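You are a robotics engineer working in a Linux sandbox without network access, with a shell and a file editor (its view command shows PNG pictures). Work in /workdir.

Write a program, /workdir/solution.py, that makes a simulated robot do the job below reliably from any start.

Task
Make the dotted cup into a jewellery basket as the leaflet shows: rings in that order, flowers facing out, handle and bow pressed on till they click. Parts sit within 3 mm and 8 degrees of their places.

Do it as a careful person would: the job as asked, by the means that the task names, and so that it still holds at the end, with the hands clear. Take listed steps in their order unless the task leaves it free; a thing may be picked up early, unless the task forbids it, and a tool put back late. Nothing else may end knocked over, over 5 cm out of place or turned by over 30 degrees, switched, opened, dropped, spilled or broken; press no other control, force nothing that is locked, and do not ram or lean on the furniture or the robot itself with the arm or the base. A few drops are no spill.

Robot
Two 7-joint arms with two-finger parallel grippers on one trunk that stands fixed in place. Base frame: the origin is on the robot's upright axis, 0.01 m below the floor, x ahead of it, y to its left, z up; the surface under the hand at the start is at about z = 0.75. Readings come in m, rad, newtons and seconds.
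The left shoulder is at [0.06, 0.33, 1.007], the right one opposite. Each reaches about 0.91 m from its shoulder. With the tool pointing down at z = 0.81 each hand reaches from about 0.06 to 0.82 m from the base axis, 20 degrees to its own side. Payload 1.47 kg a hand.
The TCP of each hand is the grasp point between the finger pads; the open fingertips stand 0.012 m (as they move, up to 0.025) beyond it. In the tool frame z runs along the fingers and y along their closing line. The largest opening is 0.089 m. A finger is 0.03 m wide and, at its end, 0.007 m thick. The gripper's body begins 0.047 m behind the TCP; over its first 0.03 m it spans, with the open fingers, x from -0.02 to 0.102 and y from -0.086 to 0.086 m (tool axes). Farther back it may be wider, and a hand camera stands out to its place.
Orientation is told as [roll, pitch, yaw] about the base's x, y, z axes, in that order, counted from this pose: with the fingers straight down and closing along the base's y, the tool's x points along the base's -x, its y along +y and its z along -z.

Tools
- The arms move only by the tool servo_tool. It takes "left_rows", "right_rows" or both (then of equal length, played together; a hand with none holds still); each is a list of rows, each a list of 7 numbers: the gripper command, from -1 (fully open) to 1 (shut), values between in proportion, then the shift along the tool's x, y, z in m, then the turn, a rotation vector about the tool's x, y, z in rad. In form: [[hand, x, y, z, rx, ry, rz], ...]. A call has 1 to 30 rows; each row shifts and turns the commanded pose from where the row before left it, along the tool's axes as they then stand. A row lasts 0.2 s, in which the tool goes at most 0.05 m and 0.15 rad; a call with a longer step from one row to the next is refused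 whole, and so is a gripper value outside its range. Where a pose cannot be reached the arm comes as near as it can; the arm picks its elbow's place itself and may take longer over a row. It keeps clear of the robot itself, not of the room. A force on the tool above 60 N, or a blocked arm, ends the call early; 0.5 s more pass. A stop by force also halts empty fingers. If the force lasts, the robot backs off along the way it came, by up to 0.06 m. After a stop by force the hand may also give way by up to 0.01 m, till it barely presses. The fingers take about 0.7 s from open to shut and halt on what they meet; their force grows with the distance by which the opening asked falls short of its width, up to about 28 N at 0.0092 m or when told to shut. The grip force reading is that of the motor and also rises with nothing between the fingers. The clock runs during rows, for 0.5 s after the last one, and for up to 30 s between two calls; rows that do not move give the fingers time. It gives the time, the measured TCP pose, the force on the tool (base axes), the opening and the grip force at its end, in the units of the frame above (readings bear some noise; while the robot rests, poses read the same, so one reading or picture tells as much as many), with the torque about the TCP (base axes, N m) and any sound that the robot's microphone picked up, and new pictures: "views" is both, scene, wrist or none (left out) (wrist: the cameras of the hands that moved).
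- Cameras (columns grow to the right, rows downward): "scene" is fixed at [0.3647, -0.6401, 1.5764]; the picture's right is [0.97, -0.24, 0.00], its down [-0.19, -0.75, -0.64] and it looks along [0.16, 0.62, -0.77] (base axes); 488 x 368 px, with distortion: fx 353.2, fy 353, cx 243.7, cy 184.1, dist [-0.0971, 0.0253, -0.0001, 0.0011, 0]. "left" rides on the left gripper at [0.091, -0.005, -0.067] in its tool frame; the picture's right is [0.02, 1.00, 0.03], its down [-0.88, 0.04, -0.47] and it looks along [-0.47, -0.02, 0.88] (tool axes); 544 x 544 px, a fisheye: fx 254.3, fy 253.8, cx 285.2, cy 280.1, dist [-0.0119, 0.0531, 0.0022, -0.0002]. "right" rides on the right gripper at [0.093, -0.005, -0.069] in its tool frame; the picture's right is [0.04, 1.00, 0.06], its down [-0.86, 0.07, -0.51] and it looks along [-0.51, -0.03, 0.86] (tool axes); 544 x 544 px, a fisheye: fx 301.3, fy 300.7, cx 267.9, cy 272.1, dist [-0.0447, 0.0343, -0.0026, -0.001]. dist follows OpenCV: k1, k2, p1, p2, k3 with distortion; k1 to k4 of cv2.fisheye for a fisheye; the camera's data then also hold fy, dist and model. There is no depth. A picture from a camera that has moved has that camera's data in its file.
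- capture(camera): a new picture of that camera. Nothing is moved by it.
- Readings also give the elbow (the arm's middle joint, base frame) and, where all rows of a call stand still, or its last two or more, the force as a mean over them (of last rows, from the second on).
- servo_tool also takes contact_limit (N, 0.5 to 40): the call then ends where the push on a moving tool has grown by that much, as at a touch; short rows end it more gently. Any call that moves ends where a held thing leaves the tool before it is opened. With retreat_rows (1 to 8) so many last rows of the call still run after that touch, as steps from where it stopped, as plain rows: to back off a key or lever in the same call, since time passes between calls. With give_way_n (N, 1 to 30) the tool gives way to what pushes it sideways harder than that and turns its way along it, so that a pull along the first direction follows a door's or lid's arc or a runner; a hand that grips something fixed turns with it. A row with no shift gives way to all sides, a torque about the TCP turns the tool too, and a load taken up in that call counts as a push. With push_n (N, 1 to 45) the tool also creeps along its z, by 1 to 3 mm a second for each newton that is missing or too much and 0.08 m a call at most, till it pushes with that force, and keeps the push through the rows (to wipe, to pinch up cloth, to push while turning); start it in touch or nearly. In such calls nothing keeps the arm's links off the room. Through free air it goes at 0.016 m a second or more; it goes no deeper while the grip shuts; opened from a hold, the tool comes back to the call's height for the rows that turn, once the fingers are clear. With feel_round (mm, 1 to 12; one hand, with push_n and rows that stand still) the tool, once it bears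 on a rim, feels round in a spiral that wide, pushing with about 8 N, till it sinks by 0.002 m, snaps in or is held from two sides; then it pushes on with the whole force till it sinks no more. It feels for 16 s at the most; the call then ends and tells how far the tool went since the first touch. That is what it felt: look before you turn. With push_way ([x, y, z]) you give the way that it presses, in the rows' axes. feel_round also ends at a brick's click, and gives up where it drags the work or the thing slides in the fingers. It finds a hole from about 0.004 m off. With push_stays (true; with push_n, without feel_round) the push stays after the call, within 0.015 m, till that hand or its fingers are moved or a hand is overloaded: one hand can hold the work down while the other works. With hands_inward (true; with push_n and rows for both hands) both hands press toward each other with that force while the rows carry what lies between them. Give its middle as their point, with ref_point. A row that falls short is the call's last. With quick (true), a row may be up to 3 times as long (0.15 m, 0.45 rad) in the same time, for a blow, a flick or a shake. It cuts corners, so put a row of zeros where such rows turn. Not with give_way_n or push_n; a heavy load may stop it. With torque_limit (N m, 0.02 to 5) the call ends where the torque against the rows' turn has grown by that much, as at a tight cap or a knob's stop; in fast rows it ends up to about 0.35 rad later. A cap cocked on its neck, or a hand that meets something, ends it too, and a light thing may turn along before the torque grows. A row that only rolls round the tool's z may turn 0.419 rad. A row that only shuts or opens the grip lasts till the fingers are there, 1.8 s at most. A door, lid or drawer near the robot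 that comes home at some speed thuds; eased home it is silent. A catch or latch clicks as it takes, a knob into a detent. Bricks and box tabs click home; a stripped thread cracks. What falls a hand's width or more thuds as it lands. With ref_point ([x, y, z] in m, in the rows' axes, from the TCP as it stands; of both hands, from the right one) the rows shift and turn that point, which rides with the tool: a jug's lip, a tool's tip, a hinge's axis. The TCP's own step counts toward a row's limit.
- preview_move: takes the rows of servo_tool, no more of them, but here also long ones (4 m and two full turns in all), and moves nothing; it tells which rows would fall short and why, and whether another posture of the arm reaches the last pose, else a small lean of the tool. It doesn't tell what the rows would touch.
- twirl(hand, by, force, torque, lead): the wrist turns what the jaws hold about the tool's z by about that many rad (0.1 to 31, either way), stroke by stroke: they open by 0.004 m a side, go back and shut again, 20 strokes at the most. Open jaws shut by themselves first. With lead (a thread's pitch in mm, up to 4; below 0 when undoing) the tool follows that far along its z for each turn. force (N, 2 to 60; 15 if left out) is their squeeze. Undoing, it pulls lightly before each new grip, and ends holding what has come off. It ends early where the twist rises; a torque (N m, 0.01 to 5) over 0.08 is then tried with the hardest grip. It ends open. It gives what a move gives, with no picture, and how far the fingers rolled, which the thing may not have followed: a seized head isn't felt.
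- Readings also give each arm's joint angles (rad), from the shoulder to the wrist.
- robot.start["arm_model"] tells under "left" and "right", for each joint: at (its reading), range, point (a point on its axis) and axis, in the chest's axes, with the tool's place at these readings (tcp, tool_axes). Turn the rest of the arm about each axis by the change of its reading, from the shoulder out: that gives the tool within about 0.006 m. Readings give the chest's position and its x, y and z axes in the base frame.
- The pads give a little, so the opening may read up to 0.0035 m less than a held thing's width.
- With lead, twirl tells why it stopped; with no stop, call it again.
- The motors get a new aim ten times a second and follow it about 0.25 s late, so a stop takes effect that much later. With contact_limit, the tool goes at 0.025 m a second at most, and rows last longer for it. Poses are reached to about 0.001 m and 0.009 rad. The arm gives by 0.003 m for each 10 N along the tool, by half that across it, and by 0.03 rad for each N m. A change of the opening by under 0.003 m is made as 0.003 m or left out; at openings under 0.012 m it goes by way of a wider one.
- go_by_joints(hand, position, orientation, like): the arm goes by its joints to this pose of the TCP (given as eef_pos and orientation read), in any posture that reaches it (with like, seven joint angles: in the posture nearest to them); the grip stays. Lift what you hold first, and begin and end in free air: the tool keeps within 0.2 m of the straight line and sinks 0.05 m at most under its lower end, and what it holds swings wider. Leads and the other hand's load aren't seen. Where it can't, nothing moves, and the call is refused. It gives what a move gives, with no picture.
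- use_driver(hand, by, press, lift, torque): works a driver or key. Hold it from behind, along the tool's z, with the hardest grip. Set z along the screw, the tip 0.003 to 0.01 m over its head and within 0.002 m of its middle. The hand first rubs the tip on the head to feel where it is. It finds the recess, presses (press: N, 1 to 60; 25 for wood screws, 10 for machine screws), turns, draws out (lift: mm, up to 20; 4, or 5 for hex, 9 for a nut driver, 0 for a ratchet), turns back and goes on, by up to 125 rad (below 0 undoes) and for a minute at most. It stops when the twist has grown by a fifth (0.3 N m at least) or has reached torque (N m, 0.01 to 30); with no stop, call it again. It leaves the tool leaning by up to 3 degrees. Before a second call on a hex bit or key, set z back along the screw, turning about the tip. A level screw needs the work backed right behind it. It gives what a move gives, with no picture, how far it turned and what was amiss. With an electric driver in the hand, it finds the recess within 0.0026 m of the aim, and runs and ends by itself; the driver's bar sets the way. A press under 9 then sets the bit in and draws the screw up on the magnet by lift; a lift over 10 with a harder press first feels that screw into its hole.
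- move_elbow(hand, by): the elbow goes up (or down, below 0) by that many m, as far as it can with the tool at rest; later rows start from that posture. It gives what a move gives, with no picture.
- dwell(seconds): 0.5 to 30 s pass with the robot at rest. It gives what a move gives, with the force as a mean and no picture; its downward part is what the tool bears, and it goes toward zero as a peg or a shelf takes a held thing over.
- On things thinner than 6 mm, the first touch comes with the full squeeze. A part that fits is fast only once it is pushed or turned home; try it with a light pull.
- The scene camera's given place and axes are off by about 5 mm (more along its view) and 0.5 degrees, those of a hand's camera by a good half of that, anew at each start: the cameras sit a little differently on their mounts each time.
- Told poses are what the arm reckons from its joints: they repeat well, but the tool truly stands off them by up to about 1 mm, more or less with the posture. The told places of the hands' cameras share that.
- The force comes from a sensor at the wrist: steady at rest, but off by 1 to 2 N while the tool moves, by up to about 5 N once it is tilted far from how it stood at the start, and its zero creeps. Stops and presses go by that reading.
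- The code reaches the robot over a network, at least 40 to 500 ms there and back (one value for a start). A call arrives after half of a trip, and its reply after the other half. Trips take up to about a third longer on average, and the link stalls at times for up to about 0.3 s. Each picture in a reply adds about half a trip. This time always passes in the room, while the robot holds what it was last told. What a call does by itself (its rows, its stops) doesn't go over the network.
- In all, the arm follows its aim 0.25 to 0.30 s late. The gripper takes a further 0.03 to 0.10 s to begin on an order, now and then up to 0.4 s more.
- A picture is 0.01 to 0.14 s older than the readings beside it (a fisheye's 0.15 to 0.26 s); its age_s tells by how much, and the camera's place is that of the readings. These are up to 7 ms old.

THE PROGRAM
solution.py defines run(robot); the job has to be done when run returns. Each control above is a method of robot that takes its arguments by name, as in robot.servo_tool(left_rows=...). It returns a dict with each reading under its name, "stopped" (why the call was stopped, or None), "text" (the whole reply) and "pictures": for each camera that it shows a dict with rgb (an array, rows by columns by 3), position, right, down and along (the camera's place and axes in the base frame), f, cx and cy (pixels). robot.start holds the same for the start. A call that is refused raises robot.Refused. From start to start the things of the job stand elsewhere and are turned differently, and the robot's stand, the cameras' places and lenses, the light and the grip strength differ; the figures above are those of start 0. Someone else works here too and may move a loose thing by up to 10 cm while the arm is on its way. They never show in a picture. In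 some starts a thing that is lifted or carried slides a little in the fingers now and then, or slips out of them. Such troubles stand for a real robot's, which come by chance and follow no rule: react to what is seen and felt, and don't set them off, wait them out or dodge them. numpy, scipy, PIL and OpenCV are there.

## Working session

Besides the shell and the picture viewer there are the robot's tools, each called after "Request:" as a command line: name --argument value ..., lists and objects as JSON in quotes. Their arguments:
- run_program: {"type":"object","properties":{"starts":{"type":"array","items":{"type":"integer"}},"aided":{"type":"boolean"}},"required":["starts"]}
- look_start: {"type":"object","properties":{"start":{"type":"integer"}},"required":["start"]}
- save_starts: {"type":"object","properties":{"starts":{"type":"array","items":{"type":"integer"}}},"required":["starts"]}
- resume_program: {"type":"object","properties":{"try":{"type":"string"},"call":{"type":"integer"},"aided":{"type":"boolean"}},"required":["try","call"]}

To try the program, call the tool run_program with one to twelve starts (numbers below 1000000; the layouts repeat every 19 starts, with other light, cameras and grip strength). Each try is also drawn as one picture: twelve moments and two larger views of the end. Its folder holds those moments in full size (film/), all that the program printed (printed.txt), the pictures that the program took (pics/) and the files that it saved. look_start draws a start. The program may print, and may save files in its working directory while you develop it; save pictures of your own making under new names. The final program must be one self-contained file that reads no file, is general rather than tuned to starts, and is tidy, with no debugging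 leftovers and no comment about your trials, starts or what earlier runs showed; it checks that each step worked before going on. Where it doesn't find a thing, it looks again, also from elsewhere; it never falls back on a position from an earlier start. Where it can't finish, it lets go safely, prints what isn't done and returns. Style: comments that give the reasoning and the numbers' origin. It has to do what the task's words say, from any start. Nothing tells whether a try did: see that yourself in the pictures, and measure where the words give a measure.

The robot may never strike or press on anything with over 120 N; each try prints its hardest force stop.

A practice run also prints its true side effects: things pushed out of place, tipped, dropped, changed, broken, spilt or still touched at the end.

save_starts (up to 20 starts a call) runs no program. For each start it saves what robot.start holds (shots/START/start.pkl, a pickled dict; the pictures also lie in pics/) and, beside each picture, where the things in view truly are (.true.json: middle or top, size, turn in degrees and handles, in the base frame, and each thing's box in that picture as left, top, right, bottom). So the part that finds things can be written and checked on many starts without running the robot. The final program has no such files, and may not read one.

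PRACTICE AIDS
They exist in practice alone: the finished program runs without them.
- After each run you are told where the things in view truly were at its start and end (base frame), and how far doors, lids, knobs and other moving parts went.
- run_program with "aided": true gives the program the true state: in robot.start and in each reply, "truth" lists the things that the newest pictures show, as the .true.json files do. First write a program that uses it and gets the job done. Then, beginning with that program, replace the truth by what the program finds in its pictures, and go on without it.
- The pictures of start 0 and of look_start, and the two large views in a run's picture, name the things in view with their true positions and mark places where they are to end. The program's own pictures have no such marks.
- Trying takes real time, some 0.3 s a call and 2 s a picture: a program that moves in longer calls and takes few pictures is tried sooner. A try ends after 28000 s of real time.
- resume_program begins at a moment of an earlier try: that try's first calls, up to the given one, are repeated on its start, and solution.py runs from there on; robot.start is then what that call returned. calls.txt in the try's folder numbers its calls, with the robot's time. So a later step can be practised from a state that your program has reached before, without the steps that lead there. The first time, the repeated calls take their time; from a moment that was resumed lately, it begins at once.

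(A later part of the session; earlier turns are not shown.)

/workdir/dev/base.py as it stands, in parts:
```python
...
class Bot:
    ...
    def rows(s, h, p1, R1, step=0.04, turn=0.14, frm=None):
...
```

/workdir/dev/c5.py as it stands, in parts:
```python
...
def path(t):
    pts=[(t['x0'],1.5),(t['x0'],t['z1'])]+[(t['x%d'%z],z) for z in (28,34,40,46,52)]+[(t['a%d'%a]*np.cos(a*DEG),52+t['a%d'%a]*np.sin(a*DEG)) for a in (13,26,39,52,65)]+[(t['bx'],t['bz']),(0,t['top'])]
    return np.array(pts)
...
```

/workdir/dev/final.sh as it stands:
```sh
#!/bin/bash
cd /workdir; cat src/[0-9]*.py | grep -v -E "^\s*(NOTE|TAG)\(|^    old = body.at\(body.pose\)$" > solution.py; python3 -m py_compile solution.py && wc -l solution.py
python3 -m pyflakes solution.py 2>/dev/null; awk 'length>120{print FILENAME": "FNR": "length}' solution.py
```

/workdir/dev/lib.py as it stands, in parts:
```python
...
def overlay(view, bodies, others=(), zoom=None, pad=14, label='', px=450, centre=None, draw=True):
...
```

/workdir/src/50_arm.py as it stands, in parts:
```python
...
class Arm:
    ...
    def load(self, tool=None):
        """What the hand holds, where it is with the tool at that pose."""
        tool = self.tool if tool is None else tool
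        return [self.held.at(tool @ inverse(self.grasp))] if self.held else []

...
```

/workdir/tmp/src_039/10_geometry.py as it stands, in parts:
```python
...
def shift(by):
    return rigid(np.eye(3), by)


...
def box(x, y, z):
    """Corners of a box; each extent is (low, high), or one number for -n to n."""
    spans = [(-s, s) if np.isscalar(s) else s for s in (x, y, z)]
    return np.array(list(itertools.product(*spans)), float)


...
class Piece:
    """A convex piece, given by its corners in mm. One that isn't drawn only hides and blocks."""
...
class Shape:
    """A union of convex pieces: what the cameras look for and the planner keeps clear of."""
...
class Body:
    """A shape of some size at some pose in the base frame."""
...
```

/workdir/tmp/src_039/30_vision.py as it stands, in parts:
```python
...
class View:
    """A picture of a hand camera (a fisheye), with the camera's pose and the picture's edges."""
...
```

```bash
cd /workdir && dev/final.sh; grep -n -E "NOTE|TAG|print\(|open\(|pickle|truth" solution.py; sed -n 1,245p solution.py
```

```text
2247 solution.py
2194:            print(f'Setback: {setback}.')
2244:        print(f'Cannot go on: {setback}.')
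2247:    print(f'Not in place: {", ".join(to_do)}.' if to_do else 'The basket is finished.')
"""Builds the jewellery basket: ring post, four rings, two flower pegs, handle and bow.

Seeing. There is no depth, so every thing has a model of convex pieces, whose edges are fitted to
several pictures of the hand cameras. The same models keep the arms clear of the things. The
cameras' true places on the hands, the table's height, the kit's size, the order of the rings and
the place of every thing are all measured anew.

Working. The cup is first stood where both hands reach it. Then, part by part, one hand brings the
part while the other hand's camera looks on from the side, so that part and cup are lined up in the
same pair of pictures. Handle and bow are pressed till the microphone hears them click. Each part
is looked at in its place before the next is taken.

Mishaps. Whatever doesn't look or feel as it should raises a Setback. The hands then draw back, what
is lost is looked for, and the step is done again from the state that is found.
"""
import collections
import contextlib
import functools
import itertools
import operator

import cv2
import numpy as np
from scipy.spatial import ConvexHull, cKDTree
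from scipy.spatial.transform import Rotation

MM, DEG = 1e-3, np.pi / 180
X, Y, Z = np.eye(3)
COST = operator.itemgetter(0)  # offers are sorted by the cost that leads them


def first(offers):
    return next(filter(None, offers), None)


# ---------------------------------------------------------------- poses (4 x 4 matrices)

def unit(v):
    v = np.asarray(v, float)
    return v / (np.linalg.norm(v, axis=-1, keepdims=True) + 1e-12)


def rigid(axes, place=(0, 0, 0)):
    pose = np.eye(4)
    pose[:3, :3], pose[:3, 3] = axes, place
    return pose


def shift(by):
    return rigid(np.eye(3), by)


def turn(rotvec):
    return rigid(cv2.Rodrigues(np.asarray(rotvec, float))[0])


def inverse(pose):
    return rigid(pose[:3, :3].T, -pose[:3, 3] @ pose[:3, :3])


def carry(pose, points):
    return np.asarray(points) @ pose[:3, :3].T + pose[:3, 3]


def rotvec(pose):
    return Rotation.from_matrix(pose[:3, :3]).as_rotvec()


def frame(z, x, place=(0, 0, 0)):
    """The pose with this z axis whose x axis comes nearest to the given one."""
    z = unit(z)
    y = unit(np.cross(z, x))
    return rigid(np.array([np.cross(y, z), y, z]).T, place)


def apart(a, b):
    """Distance and angle between two poses."""
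    cosine = (np.trace(a[:3, :3].T @ b[:3, :3]) - 1) / 2
    return np.linalg.norm(a[:3, 3] - b[:3, 3]), np.arccos(np.clip(cosine, -1, 1))


def heading(v):
    return np.arctan2(v[1], v[0])


def wrap(angle, period=2 * np.pi):
    return (angle + period / 2) % period - period / 2


# ---------------------------------------------------------------- shapes

# For each colour, a mix of log red, green and blue that is higher on it than on what is around.
TINGES = dict(white=(-0.6, 0, 1), black=(-1, 0, 0), red=(1, -1, 0), blue=(-1, 0, 1),
              yellow=(0, 1, -1), paper=(0, 0, 1), shiny=(0.5, 0.5, 0))


def box(x, y, z):
    """Corners of a box; each extent is (low, high), or one number for -n to n."""
    spans = [(-s, s) if np.isscalar(s) else s for s in (x, y, z)]
    return np.array(list(itertools.product(*spans)), float)


def circle(radius, z, at=(0, 0), count=24):
    a = np.arange(count) * 2 * np.pi / count
    return np.c_[at[0] + radius * np.cos(a), at[1] + radius * np.sin(a), np.full(count, z)]


def lathe(*profile, at=(0, 0), count=24):
    """Corners of a turned piece, from (radius, height) pairs."""
    return np.vstack([circle(r, z, at, count) for r, z in profile])


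def spread(a, b, gap):
    """Middles of pieces no longer than gap along the segments a-b, and each one's segment."""
    counts = np.ceil(np.linalg.norm(b - a, axis=1) / gap - 1e-9).astype(int)
    which = np.repeat(np.arange(len(a)), counts)
    along = (np.concatenate([np.arange(n) for n in counts]) + 0.5)[:, None]
    steps = (b - a)[which] / counts[which, None]
    return a[which] + along * steps, steps, which


class Piece:
    """A convex piece, given by its corners in mm. One that isn't drawn only hides and blocks."""

    def __init__(self, corners, colour='', drawn=True):
        self.corners, self.colour, self.drawn = corners * MM, colour, drawn
        self.hull = ConvexHull(self.corners)
        self.planes = np.unique(self.hull.equations.round(6), axis=0)

    def bare(self, rows, pieces):
        """Leaves out the points that are buried in other pieces, or on a seam within one colour."""
        for other in pieces:
            if other is not self and other.drawn:
                outside = (rows[:, 0] @ other.planes[:, :3].T + other.planes[:, 3]).max(1)
                rows = rows[outside > (0.02 if other.colour == self.colour else -0.02) * MM]
        return rows

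    def edges(self, gap):
        """Bits of edge: middle, extent, the normals of the two faces, the way out, the tinge."""
        hull, normals = self.hull, self.hull.equations[:, :3]
        face, side = np.nonzero(hull.neighbors > np.arange(len(normals))[:, None])
        one, other = normals[face], normals[hull.neighbors[face, side]]
        real = (one * other).sum(1) < 0.9999
        ends = [self.corners[hull.simplices[face, (side + k) % 3]][real] for k in (1, 2)]
        points, steps, which = spread(*ends, gap)
        one, other = one[real][which], other[real][which]
        tinge = np.broadcast_to(TINGES.get(self.colour, 0), points.shape)
        return np.stack([points, steps, one, other, one + other, tinge], 1)

    def skin(self, gap):
        """Points strewn over the faces, with their normals."""
        a, b, c = self.corners[self.hull.simplices].transpose(1, 0, 2)
        area = np.cumsum(np.linalg.norm(np.cross(b - a, c - a), axis=1)) / 2
        k = np.arange(int(area[-1] / gap ** 2) + 1) + 0.5
        face = np.searchsorted(area, k / len(k) * area[-1])
        u, v = np.sqrt(k * 0.7549 % 1)[:, None], (k * 0.5698 % 1)[:, None]  # an even sequence
        points = a[face] * (1 - u) + b[face] * u * (1 - v) + c[face] * u * v
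        return np.stack([points, self.hull.equations[face, :3]], 1)


def brim(radius, z, colour, hole, at=(0, 0), count=24):
    """The edge of a level round face, or of a hole in one, in the form of Piece.edges."""
    points = circle(radius, z, at, count) * MM
    out = circle(1, 0, count=count)
    fields = (points, np.cross(Z, out) * radius * MM * 2 * np.pi / count, Z, 0,
              -out if hole else out, TINGES.get(colour, 0))
    return np.stack([np.broadcast_to(field, points.shape) for field in fields], 1)


class Shape:
    """A union of convex pieces: what the cameras look for and the planner keeps clear of."""

    def __init__(self, pieces, marks=(), gap=1.5 * MM):
        self.pieces, self.planes = pieces, np.vstack([p.planes for p in pieces])
        self.starts = np.cumsum([0] + [len(p.planes) for p in pieces[:-1]])
        self.corners = np.vstack([p.corners for p in pieces])
        self.middle = (self.corners.min(0) + self.corners.max(0)) / 2
        self.radius = np.linalg.norm(self.corners - self.middle, axis=1).max()
        edges, skin, colours = list(marks), [], []
        for piece in pieces:
            if piece.drawn:
                edges.append(piece.bare(piece.edges(gap), pieces))
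            skin.append(piece.bare(piece.skin(gap if piece.drawn else 2 * gap), pieces))
            colours += [piece.colour] * len(skin[-1])
        self.edges, self.skin, self.colours = np.vstack(edges), np.vstack(skin), np.array(colours)
        # Faces that meet at under 50 degrees are facets of a round surface: no line shows there.
        self.sharp = (self.edges[:, 2] * self.edges[:, 3]).sum(1) < np.cos(50 * DEG)
        self.cloud = np.vstack([self.corners, self.skin[::3, 0]])
        self.core = self.skin[::5, 0] - 1.2 * MM * self.skin[::5, 1]

    def distance(self, points):
        """Roughly (never too much) how far the points lie from the nearest piece."""
        heights = points @ self.planes[:, :3].T + self.planes[:, 3]
        return np.maximum.reduceat(heights, self.starts, 1).min(1)

    def hides(self, points, eye, margin):
        """Which of the lines from the points to the eye pass through a piece grown by margin."""
        planes = self.planes.astype(np.float32)
        heights = points.astype(np.float32) @ planes[:, :3].T + (planes[:, 3] - np.float32(margin))
        climb = (eye - points).astype(np.float32) @ planes[:, :3].T
        crossing = -heights / np.where(climb == 0, np.float32(1e-12), climb)
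        enter = np.maximum.reduceat(np.where(climb < 0, crossing, 0), self.starts, 1)
        leave = np.minimum.reduceat(np.where(climb >= 0, crossing, 1), self.starts, 1)
        return ((np.maximum(enter, 0) < leave) & (leave < 1)).any(1)


class Body:
    """A shape of some size at some pose in the base frame."""

    def __init__(self, shape, pose, size=1.0, name=''):
        self.shape, self.pose, self.size, self.name = shape, pose, size, name
        self.match = 0.0  # how well it agreed with the pictures in which it was found

    def at(self, pose):
        return Body(self.shape, pose, self.size, self.name)

    def outward(self, points):
        return carry(self.pose, np.asarray(points) * self.size)

    def inward(self, points):
        return carry(inverse(self.pose), points) / self.size

    @property
    def middle(self):
        return self.outward(self.shape.middle)

    @property
    def radius(self):
        return self.shape.radius * self.size

    @property
    def bottom(self):
        return self.outward(self.shape.corners)[:, 2].min()

    def distance(self, points):
        return self.shape.distance(self.inward(points)) * self.size

    def hides(self, points, eye, margin):
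        rays, middle = unit(points - eye), self.middle - eye
        near = middle @ middle - (rays @ middle) ** 2 < (self.radius + 2 * MM) ** 2
        hidden = np.zeros(len(points), bool)
        if near.any():
            hidden[near] = self.shape.hides(self.inward(points[near]), self.inward(eye), margin)
        return hidden
```

```bash
cd /workdir && cp solution.py tmp/final_046.py && sed -n 110,215p src/40_finding.py
```

```text
        poses = [shift(spot) @ turn(Z * yaw * DEG) @ shift(-mark) for spot in self.spots(0.012, 25)
                 for mark in marks for yaw in range(0, 360, 3)]
        places = np.array([carry(pose, [*marks, (0, 0, 0)]) for pose in poses])
        cells = View.sample(blur(self.cells, 2), (places[:, :-1] - GROUND[0, 0])[..., 1::-1] / CELL)
        scores, best = np.sqrt(np.minimum(cells, 0.06)).sum(1) + 0.5 * cells.sum(1), []
        for _ in range(count):
            best.append(poses[scores.argmax()])
            scores[np.abs(places - places[scores.argmax()]).max((1, 2)) < 0.03] = 0
        return best

    def heaps(self):
        """Whatever else is large, as blocks 0.1 m high to keep clear of."""
        solid = cv2.morphologyEx(np.uint8(blur(self.cells, 3) > 0.015), cv2.MORPH_OPEN, np.ones((19, 19)))
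        outlines = cv2.findContours(solid, cv2.RETR_EXTERNAL, cv2.CHAIN_APPROX_SIMPLE)[0]
        feet = [self.ground[line[:, 0, 1], line[:, 0, 0]] / MM for line in outlines]
        return [Body(Shape([Piece(np.vstack([foot, foot + Z * 100]))], gap=0.02), np.eye(4)) for foot in feet]


def find_leaflet(views, table):
    """Tries the sheet all over the table: just inside its edge it is whiter than just outside."""
    shape = SHAPES[LEAFLET]
    edge = shape.edges[::8, 0]
    inward = unit(edge.mean(0) - edge) * 0.018
    places, offers = GROUND[150::5, 60:-40:5].reshape(-1, 3) + Z * table, []
    for yaw in np.arange(-134, -45, 4) * DEG:
        sides = [carry(turn(Z * yaw), edge + way) + places[:, None] for way in (inward, -inward)]
        scores = 0
        for view in views:
            inner, outer = (view.project(points) for points in sides)
            step = view.tinge('paper', inner) - view.tinge('paper', outer)
            scores = scores + (np.clip(step, -0.4, 0.4) * view.inside(inner) * view.inside(outer)).sum(1)
        offers.append((-scores.max(), yaw, places[scores.argmax()]))
    guesses = [Body(shape, shift(place) @ turn(Z * yaw), 1, LEAFLET) for _, yaw, place in sorted(offers)[:5]]
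    play = leeway(0.02, (0, 0, 4 * DEG))
    return max(guesses, key=lambda body: weigh(views, body, play, reaches=(9, 7, 5, 4, 3, 2, 1, 1)))


def find_brink(views, table):
    """Tries lines across the table's near end: just inside its edge is the top's colour, just outside not."""
    poses = [shift([x, 0, table]) @ turn(Z * yaw * DEG)
             for x in np.arange(0.18, 0.42, 0.005) for yaw in range(-22, 23)]
    across = np.linspace(-0.35, 0.35, 36)[:, None] * Y
    lines, scores = np.array([carry(pose, across) for pose in poses]), 0
    strips = np.stack(np.broadcast_arrays(lines + X * 8 * MM, lines - X * 8 * MM, across / 3 + (0.46, 0, table)))
    for view in views:
        pixels = view.project(strips).swapaxes(0, 1)
        colours = np.log(view.sample(view.rgb, pixels) + 12.0).swapaxes(0, 1)
        inner, outer, top = colours - 0.8 * colours.mean(-1, keepdims=True)  # shade and grain change only brightness
        step, stain = (np.minimum(np.linalg.norm(inner - other, axis=2), 0.4) for other in (outer, top))
        scores = scores + ((step - 0.5 * stain) * view.sample(view.unexplained([]), pixels).min(1)).sum(1)
    brink = Body(SHAPES[BRINK], poses[scores.argmax()], 1, BRINK)
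    brink.match = 1
    NOTE('brink', scores.max(), scores[np.abs(lines - lines[scores.argmax()])[..., 0].mean(1) > 0.04].max())
    return brink


def name_rings(samples):
    """Names four rings from the (view, points) that show each, by comparing them with one another."""
    red, yellow = ([np.concatenate([view.tinge(colour, view.project(points)) for view, points in ring])
                    for ring in samples] for colour in ('red', 'yellow'))
    traits = np.array([(y.mean(), np.percentile(r, 95), -np.percentile(r, 5)) for r, y in zip(red, yellow)])
    # The columns: golden, has red spots, has blue spots. The red stones are set in gold.
    likeness = traits @ np.array([(0.3, 0, 0), (-0.3, 0, 0), (0.3, 1, 0), (-0.3, 0, 1)]).T
    best = max(itertools.permutations(range(4)), key=lambda order: likeness[range(4), order].sum())
    return [RINGS[k] for k in best]


def read_ring_order(views, leaflet):
    patch = np.array([(7 * np.sin(a), 0, up - 3.5 * np.cos(a))  # the ring's front, with the stones
                      for a in np.linspace(-1.3, 1.3, 21) for up in (-2, -1, 0)])
    icons = [leaflet.outward(carry(SHEET, patch + at) * MM) for at in ICONS]
    return name_rings([[(view, icon) for view in nearest(views, icon[0], 2)] for icon in icons])


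def find_cup(views, table, known):
    """The first thing found, with its size and the table's height still open."""
    play, cups = leeway(4 * MM, (0, 0, 4 * DEG), 0.03), []
    for spot in Chart(views, table, known).spots(0.08, 5):  # so coarse that the rim blurs into one spot
        near = nearest(views, spot, 4)
        sizes = [resting(CUP, spot, size)[0] for size in (0.92, 0.98, 1.04, 1.1)]
        cup = seek(near, sizes, 0.02, np.linspace(-9, 9, 7) * MM, play)
        cups.append(seek(near, resting(CUP, cup.pose[:3, 3], cup.size), 0, [0], play, keep=6))
    return max(cups, key=lambda cup: cup.match, default=None)


def find_board(views, name, chart, size):
    marks = STUDS if name == RING_BOARD else FINS + [np.add(BLOCK, (end, 0)) for end in (-35, 35)]
    play, boards = leeway((5 * MM, 5 * MM, 0), (0, 0, 3 * DEG)), []
    for pose in chart.poses(np.pad(marks, ((0, 0), (0, 1))) * MM * size):
        guesses = [Body(SHAPES[name], pose @ turn(Z * k * DEG), size, name) for k in (-4, -2, 0, 2, 4)]
        boards.append(seek(nearest(views, pose[:3, 3]), guesses, 0.012, [0], play, keep=1))
    return max(boards, key=lambda board: board.match)


def find_part(views, name, spot, size, known):
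    """The part's best fit near this spot: on the table, on a board or its edge, or in its holder."""
    rises = np.array([0, 2.5, BOARD_HEIGHT] + [STUD_HEIGHT] * (name in RINGS) + [8] * (name == HANDLE))
    play = leeway((2 * MM, 2 * MM, MM), (3 * DEG, 3 * DEG, 8 * DEG))
    others = [body for body in known if body.distance(spot[None])[0] < 0.08]
    span = 6 * MM + 0.3 * SHAPES[name].radius
    return seek(nearest(views, spot), resting(name, spot, size), span, rises * MM * size, play, others)
```

Request:
run_program --starts '[373,374,375,376,377,378,379,380,381,382,383,384]'

```text
start 373: the program ran to its end; ended at 1448 s after 738 calls; force stops 0; side effects: none; picture: runs/046_start373/film.png
truly, at the start (base frame, m): basket body middle [0.644, -0.107, 0.762], turned -89.0 degrees; ring post middle [0.788, 0.164, 0.765], turned 120.0 degrees; wide gold ring middle [0.609, 0.186, 0.752], turned 79.0 degrees; blue stone ring middle [0.664, 0.107, 0.752], turned -58.0 degrees; red stone ring middle [0.676, 0.173, 0.752], turned -31.0 degrees; wide silver ring middle [0.597, 0.119, 0.752], turned -25.0 degrees; white flower peg middle [0.419, -0.402, 0.752], turned 59.0 degrees; yellow flower peg middle [0.586, -0.424, 0.747], turned -165.0 degrees; arched handle middle [0.607, -0.302, 0.788], turned -93.0 degrees; white bow middle [0.593, -0.244, 0.747], turned -114.0 degrees; ring board middle [0.685, 0.172, 0.746], turned -100.0 degrees; trim board middle [0.579, -0.339, 0.75], turned -93.0 degrees
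truly, at the end (base frame, m): basket body middle [0.401, 0.001, 0.762], turned -90.0 degrees; ring post middle [0.401, 0.001, 0.765], turned -45.0 degrees; wide silver ring middle [0.401, 0.001, 0.766], turned -81.0 degrees; white flower peg middle [0.361, 0.001, 0.786], turned -88.0 degrees; yellow flower peg middle [0.44, 0.002, 0.786], turned 92.0 degrees; arched handle middle [0.401, 0.001, 0.81], turned 90.0 degrees; white bow middle [0.401, 0.001, 0.857], turned -89.0 degrees; trim board middle [0.579, -0.339, 0.75], turned -93.0 degrees
The basket is finished.

start 374: the program ran to its end; ended at 1235 s after 784 calls; force stops 0; side effects: none; picture: runs/046_start374/film.png
truly, at the start (base frame, m): basket body middle [0.656, 0.042, 0.762], turned -94.0 degrees; ring post middle [0.676, 0.342, 0.766], turned -81.0 degrees; wide gold ring middle [0.669, 0.259, 0.752], turned -77.0 degrees; blue stone ring middle [0.671, 0.187, 0.752], turned 97.0 degrees; red stone ring middle [0.598, 0.184, 0.752], turned 154.0 degrees; wide silver ring middle [0.596, 0.257, 0.752], turned 176.0 degrees; white flower peg middle [0.47, -0.299, 0.752], turned -139.0 degrees; yellow flower peg middle [0.763, -0.182, 0.747], turned 172.0 degrees; arched handle middle [0.661, -0.211, 0.791], turned -93.0 degrees; white bow middle [0.633, -0.25, 0.747], turned -102.0 degrees; trim board middle [0.63, -0.251, 0.75], turned -93.0 degrees; ring board middle [0.679, 0.26, 0.745], turned -88.0 degrees
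truly, at the end (base frame, m): basket body middle [0.402, 0.001, 0.762], turned -88.0 degrees; ring post middle [0.403, 0.001, 0.766], turned -137.0 degrees; wide silver ring middle [0.403, 0.001, 0.767], turned 137.0 degrees; white flower peg middle [0.36, -0.001, 0.789], turned -87.0 degrees; yellow flower peg middle [0.444, 0.002, 0.789], turned 91.0 degrees; arched handle middle [0.402, 0.001, 0.814], turned 92.0 degrees; white bow middle [0.402, 0.001, 0.865], turned -88.0 degrees; trim board middle [0.63, -0.251, 0.75], turned -93.0 degrees; ring board middle [0.679, 0.26, 0.745], turned -88.0 degrees
truly, parts that move: teal box left side turns from 90 (shut) to 0 (open) degrees: -0 at the start, -0 to -0 on the way, -0 at the end; teal box left back ear turns from 90 (shut) to 0 (open) degrees: 0 at the start, 0 to 0 on the way, 0 at the end
The basket is finished.

start 375: the program ran to its end; ended at 1327 s after 861 calls; force stops 0; side effects: none; picture: runs/046_start375/film.png
truly, at the start (base frame, m): basket body middle [0.779, -0.019, 0.76], turned -108.0 degrees; ring post middle [0.715, 0.346, 0.763], turned -124.0 degrees; wide gold ring middle [0.681, 0.3, 0.751], turned -104.0 degrees; blue stone ring middle [0.659, 0.237, 0.751], turned -103.0 degrees; red stone ring middle [0.744, 0.278, 0.751], turned 109.0 degrees; wide silver ring middle [0.722, 0.215, 0.751], turned 138.0 degrees; white flower peg middle [0.61, -0.136, 0.751], turned 155.0 degrees; yellow flower peg middle [0.683, -0.34, 0.746], turned -83.0 degrees; arched handle middle [0.709, -0.238, 0.786], turned -89.0 degrees; white bow middle [0.782, -0.299, 0.745], turned 51.0 degrees; trim board middle [0.683, -0.276, 0.748], turned -89.0 degrees
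truly, at the end (base frame, m): basket body middle [0.452, 0.002, 0.76], turned -90.0 degrees; ring post middle [0.451, 0.001, 0.763], turned -170.0 degrees; wide silver ring middle [0.45, 0.002, 0.764], turned 126.0 degrees; white flower peg middle [0.413, 0.002, 0.784], turned -91.0 degrees; yellow flower peg middle [0.49, 0.002, 0.784], turned 91.0 degrees; arched handle middle [0.452, 0.002, 0.807], turned 90.0 degrees; white bow middle [0.452, 0.002, 0.854], turned -90.0 degrees; trim board middle [0.684, -0.277, 0.748], turned -89.0 degrees
truly, parts that move: teal box front wall turns from 90 (shut) to 0 (open) degrees: -0 at the start, -0 to -0 on the way, -0 at the end; teal box left front ear turns from 90 (shut) to 0 (open) degrees: -0 at the start, -0 to -0 on the way, -0 at the end; teal box back wall turns from 90 (shut) to 0 (open) degrees: -0 at the start, -0 to -0 on the way, -0 at the end; teal box left side turns from 90 (shut) to 0 (open) degrees: -0 at the start, -0 to -0 on the way, -0 at the end
Setback: the red stone ring slipped out of the fingers.
The basket is finished.

start 376: the program ran to its end; ended at 1107 s after 707 calls; force stops 0; side effects: none; picture: runs/046_start376/film.png
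truly, at the start (base frame, m): basket body middle [0.748, -0.297, 0.766], turned -130.0 degrees; ring post middle [0.827, -0.074, 0.769], turned 46.0 degrees; wide gold ring middle [0.674, -0.044, 0.756], turned -82.0 degrees; blue stone ring middle [0.756, 0.016, 0.756], turned 88.0 degrees; red stone ring middle [0.685, 0.027, 0.756], turned 113.0 degrees; wide silver ring middle [0.745, -0.055, 0.756], turned -40.0 degrees; white flower peg middle [0.51, -0.554, 0.751], turned 33.0 degrees; yellow flower peg middle [0.773, -0.408, 0.756], turned -61.0 degrees; arched handle middle [0.678, -0.48, 0.794], turned -103.0 degrees; white bow middle [0.692, -0.417, 0.75], turned -3.0 degrees; trim board middle [0.641, -0.513, 0.753], turned -103.0 degrees; ring board middle [0.766, 0.014, 0.749], turned -99.0 degrees
truly, at the end (base frame, m): basket body middle [0.478, -0.04, 0.766], turned -90.0 degrees; ring post middle [0.479, -0.04, 0.769], turned -90.0 degrees; wide gold ring middle [0.478, -0.041, 0.752], turned -62.0 degrees; blue stone ring middle [0.479, -0.039, 0.758], turned 57.0 degrees; red stone ring middle [0.478, -0.039, 0.764], turned 97.0 degrees; wide silver ring middle [0.478, -0.039, 0.77], turned 3.0 degrees; white flower peg middle [0.437, -0.039, 0.792], turned -91.0 degrees; yellow flower peg middle [0.52, -0.04, 0.792], turned 91.0 degrees; arched handle middle [0.478, -0.04, 0.817], turned 90.0 degrees; white bow middle [0.478, -0.04, 0.867], turned -90.0 degrees; trim board middle [0.642, -0.513, 0.753], turned -103.0 degrees
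The basket is finished.

start 377: the program ran to its end; ended at 1410 s after 881 calls; force stops 0; side effects: none; picture: runs/046_start377/film.png
truly, at the start (base frame, m): basket body middle [0.708, -0.108, 0.76], turned -126.0 degrees; ring post middle [0.857, 0.207, 0.764], turned 33.0 degrees; wide gold ring middle [0.662, 0.193, 0.751], turned 52.0 degrees; blue stone ring middle [0.718, 0.156, 0.751], turned 72.0 degrees; red stone ring middle [0.756, 0.213, 0.751], turned 95.0 degrees; wide silver ring middle [0.699, 0.25, 0.751], turned -41.0 degrees; white flower peg middle [0.519, -0.303, 0.746], turned 129.0 degrees; yellow flower peg middle [0.733, -0.237, 0.746], turned -115.0 degrees; arched handle middle [0.664, -0.298, 0.787], turned -95.0 degrees; white bow middle [0.623, -0.279, 0.746], turned -88.0 degrees; trim board middle [0.634, -0.335, 0.749], turned -95.0 degrees
truly, at the end (base frame, m): basket body middle [0.421, -0.022, 0.76], turned -89.0 degrees; ring post middle [0.421, -0.022, 0.764], turned -133.0 degrees; white flower peg middle [0.382, -0.021, 0.785], turned -91.0 degrees; yellow flower peg middle [0.46, -0.021, 0.785], turned 92.0 degrees; arched handle middle [0.421, -0.022, 0.809], turned 91.0 degrees; white bow middle [0.421, -0.022, 0.856], turned -89.0 degrees; trim board middle [0.634, -0.335, 0.749], turned -95.0 degrees
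The basket is finished.

start 378: the program ran to its end; ended at 1341 s after 827 calls; force stops 0; side effects: none; picture: runs/046_start378/film.png
truly, at the start (base frame, m): basket body middle [0.62, 0.084, 0.774], turned -62.0 degrees; ring post middle [0.652, 0.408, 0.777], turned -33.0 degrees; wide gold ring middle [0.501, 0.33, 0.763], turned -74.0 degrees; blue stone ring middle [0.576, 0.336, 0.763], turned 114.0 degrees; red stone ring middle [0.582, 0.261, 0.763], turned -44.0 degrees; wide silver ring middle [0.507, 0.255, 0.763], turned -24.0 degrees; white flower peg middle [0.507, -0.314, 0.758], turned -136.0 degrees; yellow flower peg middle [0.649, -0.347, 0.758], turned -18.0 degrees; arched handle middle [0.637, -0.243, 0.803], turned -90.0 degrees; white bow middle [0.548, -0.186, 0.758], turned 76.0 degrees; ring board middle [0.587, 0.337, 0.756], turned -85.0 degrees; trim board middle [0.608, -0.286, 0.761], turned -90.0 degrees
truly, at the end (base frame, m): basket body middle [0.401, 0.0, 0.774], turned -88.0 degrees; ring post middle [0.401, 0.0, 0.777], turned -77.0 degrees; wide gold ring middle [0.401, 0.0, 0.759], turned -116.0 degrees; blue stone ring middle [0.4, 0.0, 0.766], turned 45.0 degrees; red stone ring middle [0.4, 0.0, 0.772], turned -85.0 degrees; wide silver ring middle [0.401, -0.001, 0.778], turned -33.0 degrees; white flower peg middle [0.357, -0.001, 0.801], turned -89.0 degrees; yellow flower peg middle [0.444, 0.002, 0.801], turned 93.0 degrees; arched handle middle [0.401, 0.0, 0.827], turned 92.0 degrees; white bow middle [0.401, 0.0, 0.88], turned -88.0 degrees; ring board middle [0.587, 0.337, 0.756], turned -85.0 degrees; trim board middle [0.608, -0.286, 0.761], turned -90.0 degrees
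Setback: the cup slipped out of the fingers.
Setback: the yellow flower peg is not where it was.
The basket is finished.

start 379: the program ran to its end; ended at 1162 s after 766 calls; force stops 0; side effects: none; picture: runs/046_start379/film.png
truly, at the start (base frame, m): basket body middle [0.634, 0.096, 0.775], turned -98.0 degrees; ring post middle [0.527, 0.409, 0.779], turned -140.0 degrees; wide gold ring middle [0.539, 0.336, 0.765], turned -52.0 degrees; blue stone ring middle [0.635, 0.295, 0.765], turned 143.0 degrees; red stone ring middle [0.607, 0.363, 0.765], turned 167.0 degrees; wide silver ring middle [0.567, 0.268, 0.765], turned -173.0 degrees; white flower peg middle [0.557, -0.104, 0.76], turned -52.0 degrees; yellow flower peg middle [0.658, -0.276, 0.76], turned 67.0 degrees; arched handle middle [0.696, -0.118, 0.804], turned -94.0 degrees; white bow middle [0.787, -0.117, 0.76], turned -91.0 degrees; ring board middle [0.617, 0.367, 0.758], turned -68.0 degrees; trim board middle [0.659, -0.157, 0.763], turned -94.0 degrees
truly, at the end (base frame, m): basket body middle [0.402, -0.001, 0.775], turned -89.0 degrees; ring post middle [0.401, -0.002, 0.779], turned 161.0 degrees; wide silver ring middle [0.402, -0.002, 0.78], turned 157.0 degrees; white flower peg middle [0.36, -0.002, 0.802], turned -90.0 degrees; yellow flower peg middle [0.444, 0.001, 0.802], turned 93.0 degrees; arched handle middle [0.402, -0.001, 0.827], turned 91.0 degrees; white bow middle [0.402, -0.001, 0.879], turned -88.0 degrees; ring board middle [0.617, 0.367, 0.758], turned -68.0 degrees
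The basket is finished.

start 380: the program ran to its end; ended at 1265 s after 785 calls; force stops 0; side effects: none; picture: runs/046_start380/film.png
truly, at the start (base frame, m): basket body middle [0.631, 0.037, 0.774], turned -88.0 degrees; ring post middle [0.707, 0.161, 0.777], turned -99.0 degrees; wide gold ring middle [0.557, 0.164, 0.765], turned -87.0 degrees; blue stone ring middle [0.624, 0.166, 0.765], turned 124.0 degrees; red stone ring middle [0.622, 0.233, 0.765], turned 159.0 degrees; wide silver ring middle [0.555, 0.231, 0.765], turned 175.0 degrees; white flower peg middle [0.475, -0.36, 0.76], turned -165.0 degrees; yellow flower peg middle [0.549, -0.177, 0.765], turned -41.0 degrees; arched handle middle [0.627, -0.286, 0.801], turned -97.0 degrees; white bow middle [0.72, -0.32, 0.76], turned 27.0 degrees; ring board middle [0.632, 0.233, 0.758], turned -89.0 degrees; trim board middle [0.596, -0.321, 0.762], turned -97.0 degrees
truly, at the end (base frame, m): basket body middle [0.401, 0.002, 0.774], turned -89.0 degrees; ring post middle [0.401, 0.002, 0.777], turned -115.0 degrees; wide gold ring middle [0.4, 0.002, 0.761], turned -74.0 degrees; blue stone ring middle [0.401, 0.003, 0.767], turned 36.0 degrees; red stone ring middle [0.4, 0.003, 0.772], turned 104.0 degrees; wide silver ring middle [0.401, 0.003, 0.778], turned 113.0 degrees; white flower peg middle [0.362, 0.002, 0.798], turned -90.0 degrees; yellow flower peg middle [0.44, 0.004, 0.798], turned 93.0 degrees; arched handle middle [0.401, 0.002, 0.822], turned 91.0 degrees; white bow middle [0.401, 0.002, 0.869], turned -90.0 degrees; trim board middle [0.599, -0.32, 0.762], turned -97.0 degrees; ring board middle [0.632, 0.233, 0.758], turned -89.0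 degrees
The basket is finished.

start 381: the program ran to its end; ended at 1316 s after 841 calls; force stops 0; side effects: none; picture: runs/046_start381/film.png
truly, at the start (base frame, m): basket body middle [0.668, 0.041, 0.756], turned -78.0 degrees; ring post middle [0.757, 0.155, 0.759], turned -100.0 degrees; wide gold ring middle [0.624, 0.274, 0.747], turned -115.0 degrees; blue stone ring middle [0.686, 0.252, 0.747], turned -91.0 degrees; red stone ring middle [0.602, 0.211, 0.747], turned -42.0 degrees; wide silver ring middle [0.664, 0.189, 0.747], turned 151.0 degrees; white flower peg middle [0.519, -0.257, 0.747], turned 39.0 degrees; yellow flower peg middle [0.586, -0.236, 0.742], turned -117.0 degrees; arched handle middle [0.694, -0.249, 0.782], turned -96.0 degrees; white bow middle [0.734, -0.153, 0.737], turned 147.0 degrees; trim board middle [0.664, -0.284, 0.745], turned -96.0 degrees; ring board middle [0.695, 0.249, 0.74], turned -109.0 degrees
truly, at the end (base frame, m): basket body middle [0.412, 0.002, 0.756], turned -91.0 degrees; ring post middle [0.412, 0.002, 0.759], turned 108.0 degrees; wide silver ring middle [0.411, 0.003, 0.76], turned 87.0 degrees; white flower peg middle [0.373, 0.002, 0.78], turned -89.0 degrees; yellow flower peg middle [0.45, 0.0, 0.78], turned 88.0 degrees; arched handle middle [0.412, 0.002, 0.803], turned 88.0 degrees; white bow middle [0.412, 0.002, 0.85], turned -91.0 degrees; trim board middle [0.664, -0.284, 0.745], turned -96.0 degrees
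Setback: the ring post slipped out of the fingers.
Setback: the bow is not where it was.
The basket is finished.

start 382: the program ran to its end; ended at 1195 s after 800 calls; force stops 0; side effects: none; picture: runs/046_start382/film.png
truly, at the start (base frame, m): basket body middle [0.689, -0.093, 0.758], turned -87.0 degrees; ring post middle [0.755, 0.164, 0.762], turned 15.0 degrees; wide gold ring middle [0.703, 0.149, 0.749], turned -80.0 degrees; blue stone ring middle [0.634, 0.157, 0.749], turned -80.0 degrees; red stone ring middle [0.695, 0.079, 0.749], turned 132.0 degrees; wide silver ring middle [0.625, 0.088, 0.749], turned 138.0 degrees; white flower peg middle [0.512, -0.332, 0.743], turned 125.0 degrees; yellow flower peg middle [0.599, -0.365, 0.743], turned -126.0 degrees; arched handle middle [0.664, -0.267, 0.786], turned -112.0 degrees; white bow middle [0.671, -0.338, 0.743], turned 166.0 degrees; trim board middle [0.624, -0.293, 0.746], turned -112.0 degrees; ring board middle [0.713, 0.148, 0.742], turned -97.0 degrees
truly, at the end (base frame, m): basket body middle [0.419, -0.002, 0.758], turned -88.0 degrees; ring post middle [0.418, -0.002, 0.762], turned 91.0 degrees; wide silver ring middle [0.419, -0.003, 0.763], turned 121.0 degrees; white flower peg middle [0.378, -0.004, 0.784], turned -85.0 degrees; yellow flower peg middle [0.459, 0.0, 0.784], turned 92.0 degrees; arched handle middle [0.419, -0.002, 0.808], turned 92.0 degrees; white bow middle [0.419, -0.002, 0.857], turned -87.0 degrees; trim board middle [0.624, -0.293, 0.746], turned -112.0 degrees
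Setback: the bow is not where it was.
The basket is finished.

start 383: the program ran to its end; ended at 1564 s after 916 calls; force stops 0; side effects: none; picture: runs/046_start383/film.png
truly, at the start (base frame, m): basket body middle [0.717, -0.238, 0.761], turned -97.0 degrees; ring post middle [0.794, -0.046, 0.764], turned 109.0 degrees; wide gold ring middle [0.722, 0.056, 0.75], turned 70.0 degrees; blue stone ring middle [0.706, -0.016, 0.75], turned 86.0 degrees; red stone ring middle [0.65, 0.073, 0.75], turned 119.0 degrees; wide silver ring middle [0.633, 0.0, 0.75], turned 138.0 degrees; white flower peg middle [0.441, -0.481, 0.75], turned 130.0 degrees; yellow flower peg middle [0.606, -0.504, 0.745], turned 54.0 degrees; arched handle middle [0.631, -0.52, 0.79], turned -110.0 degrees; white bow middle [0.508, -0.561, 0.745], turned -99.0 degrees; ring board middle [0.733, 0.054, 0.743], turned -103.0 degrees; trim board middle [0.588, -0.549, 0.748], turned -110.0 degrees
truly, at the end (base frame, m): basket body middle [0.44, -0.017, 0.761], turned -90.0 degrees; ring post middle [0.441, -0.017, 0.764], turned -85.0 degrees; wide gold ring middle [0.442, -0.017, 0.746], turned 73.0 degrees; blue stone ring middle [0.441, -0.017, 0.752], turned 29.0 degrees; red stone ring middle [0.44, -0.016, 0.759], turned 104.0 degrees; wide silver ring middle [0.44, -0.017, 0.765], turned 172.0 degrees; white flower peg middle [0.397, -0.018, 0.787], turned -89.0 degrees; yellow flower peg middle [0.483, -0.017, 0.787], turned 90.0 degrees; arched handle middle [0.44, -0.017, 0.814], turned 90.0 degrees; white bow middle [0.44, -0.017, 0.866], turned -89.0 degrees; trim board middle [0.588, -0.549, 0.748], turned -110.0 degrees
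The basket is finished.

start 384: the program ran to its end; ended at 1654 s after 882 calls; force stops 0; side effects: none; picture: runs/046_start384/film.png
truly, at the start (base frame, m): basket body middle [0.712, -0.04, 0.776], turned -84.0 degrees; ring post middle [0.688, 0.332, 0.78], turned -58.0 degrees; wide gold ring middle [0.629, 0.25, 0.766], turned -105.0 degrees; blue stone ring middle [0.7, 0.22, 0.766], turned 91.0 degrees; red stone ring middle [0.599, 0.18, 0.766], turned -51.0 degrees; wide silver ring middle [0.668, 0.15, 0.766], turned 160.0 degrees; white flower peg middle [0.427, -0.299, 0.76], turned 2.0 degrees; yellow flower peg middle [0.581, -0.403, 0.76], turned -62.0 degrees; arched handle middle [0.62, -0.263, 0.806], turned -109.0 degrees; white bow middle [0.571, -0.236, 0.76], turned 27.0 degrees; trim board middle [0.578, -0.294, 0.763], turned -109.0 degrees; ring board middle [0.708, 0.215, 0.758], turned -114.0 degrees
truly, at the end (base frame, m): basket body middle [0.412, -0.001, 0.776], turned -90.0 degrees; ring post middle [0.411, -0.001, 0.78], turned -83.0 degrees; wide silver ring middle [0.41, 0.0, 0.781], turned 132.0 degrees; white flower peg middle [0.368, -0.001, 0.804], turned -90.0 degrees; yellow flower peg middle [0.455, -0.001, 0.804], turned 89.0 degrees; arched handle middle [0.412, -0.001, 0.83], turned 90.0 degrees; white bow middle [0.412, -0.001, 0.883], turned -90.0 degrees; trim board middle [0.578, -0.294, 0.763], turned -110.0 degrees
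Setback: the yellow flower peg slipped out of the fingers.
Setback: the bow slipped out of the fingers.
The basket is finished.
```

View /workdir/runs/046_start377/film.png

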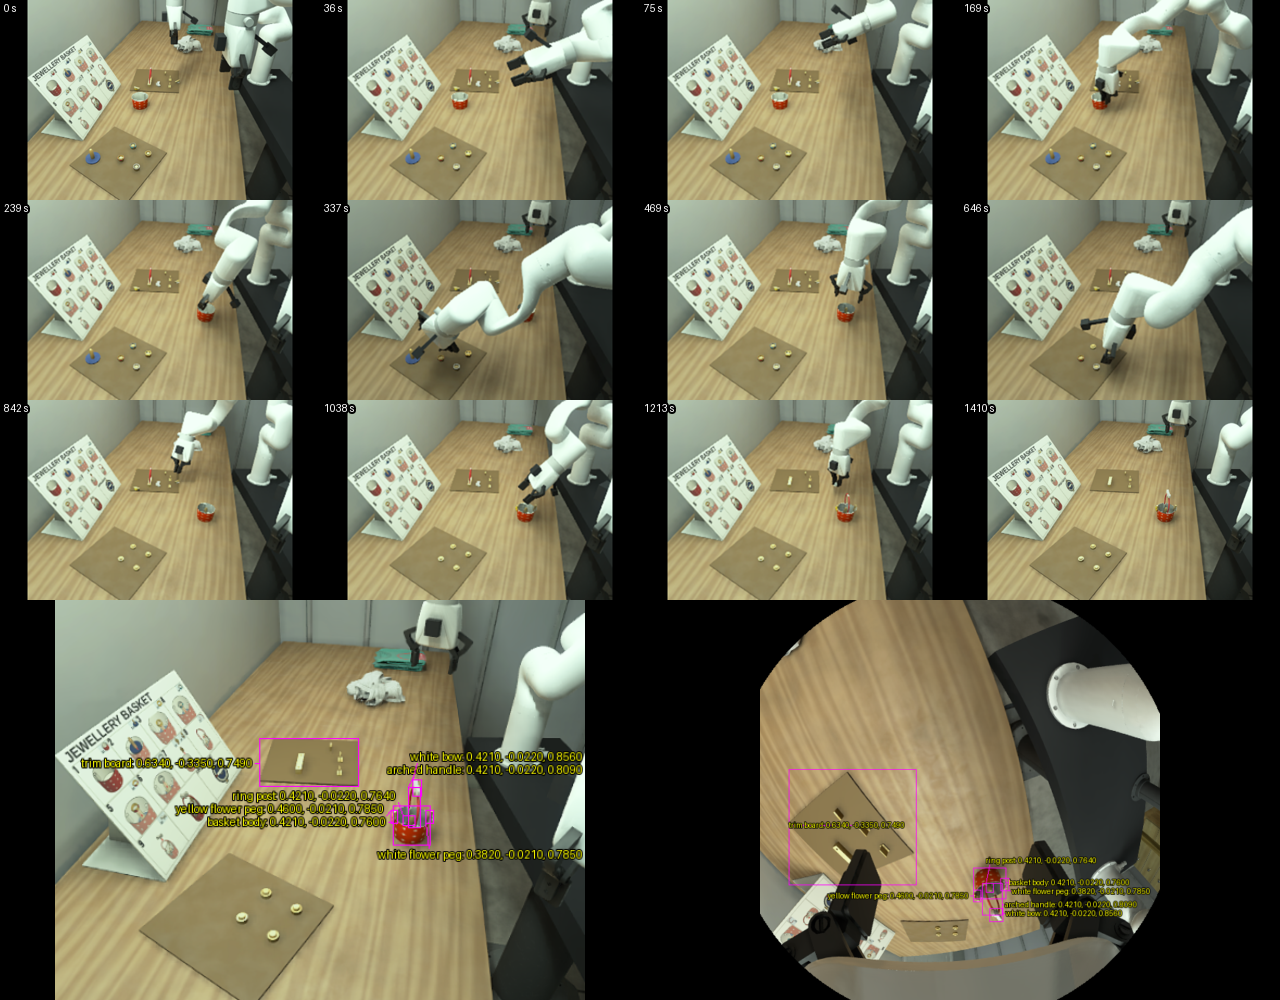

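```bash
cd /workdir; ls runs/046_start377 runs/046_start377/film; ls runs/046_start377/pics | tail -8; tail -5 runs/046_start377/calls.txt | cut -c1-300; for d in runs/046_start*; do echo -n "$d clicks: "; grep -c -i click $d/calls.txt; done; df -h /workdir | tail -1
```

```text
runs/046_start377:
calls.txt
film
film.png
pics
printed.txt
solution.py

runs/046_start377/film:
00_0s.png
01_36s.png
02_75s.png
03_169s.png
04_239s.png
05_337s.png
06_469s.png
07_646s.png
08_842s.png
09_1038s.png
10_1213s.png
11_1410s.png
921_left.json
921_left.png
926_right.json
926_right.png
931_right.json
931_right.png
937_right.json
937_right.png
877 1399.1 s go_by_joints
878 1400.3 s dwell
879 1400.5 s capture
880 1406.6 s go_by_joints
881 1410.1 s go_by_joints
runs/046_start373 clicks: 0
runs/046_start374 clicks: 0
runs/046_start375 clicks: 0
runs/046_start376 clicks: 0
runs/046_start377 clicks: 0
runs/046_start378 clicks: 0
runs/046_start379 clicks: 0
runs/046_start380 clicks: 0
runs/046_start381 clicks: 0
runs/046_start382 clicks: 0
runs/046_start383 clicks: 0
runs/046_start384 clicks: 0
/dev/vda        252G   14G   69G  17% /
```

```bash
cd /workdir && cat > dev/e14.py <<'EOF'
exec(open('/workdir/dev/lib.py').read())
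run=sys.argv[1]; cups=eval(sys.argv[2]); px=250; rows=[]
for s,c in cups.items():
    fs=sorted(glob.glob(f'runs/{run}_start{s}/pics/*.png'),key=lambda f:int(os.path.basename(f).split('_')[0]))
    fs=[f for f in fs if 'scene' not in f][-3:]
    for f in fs:
        v=View(load(f)); b=Body(Shape([Piece(box(42,42,(-22,95)))],gap=0.02),shift(c))
        rows.append(overlay(v,[b],pad=0,px=px,label=str(s),draw=False))
out=Image.new('RGB',(px*6,px*((len(rows)+5)//6)))
for k,im in enumerate(rows): out.paste(im,(k%6*px,k//6*px))
out.save('tmp/a.png')
EOF
python3 dev/e14.py 046 "{373:(.401,.001,.762),374:(.402,.001,.762),375:(.452,.002,.76),376:(.478,-.04,.766),377:(.421,-.022,.76),378:(.401,0,.774),379:(.402,0,.775),380:(.401,0,.774),381:(.412,0,.756),382:(.419,0,.758),383:(.44,-.017,.761),384:(.412,0,.776)}"
```

```text
(no output)
```

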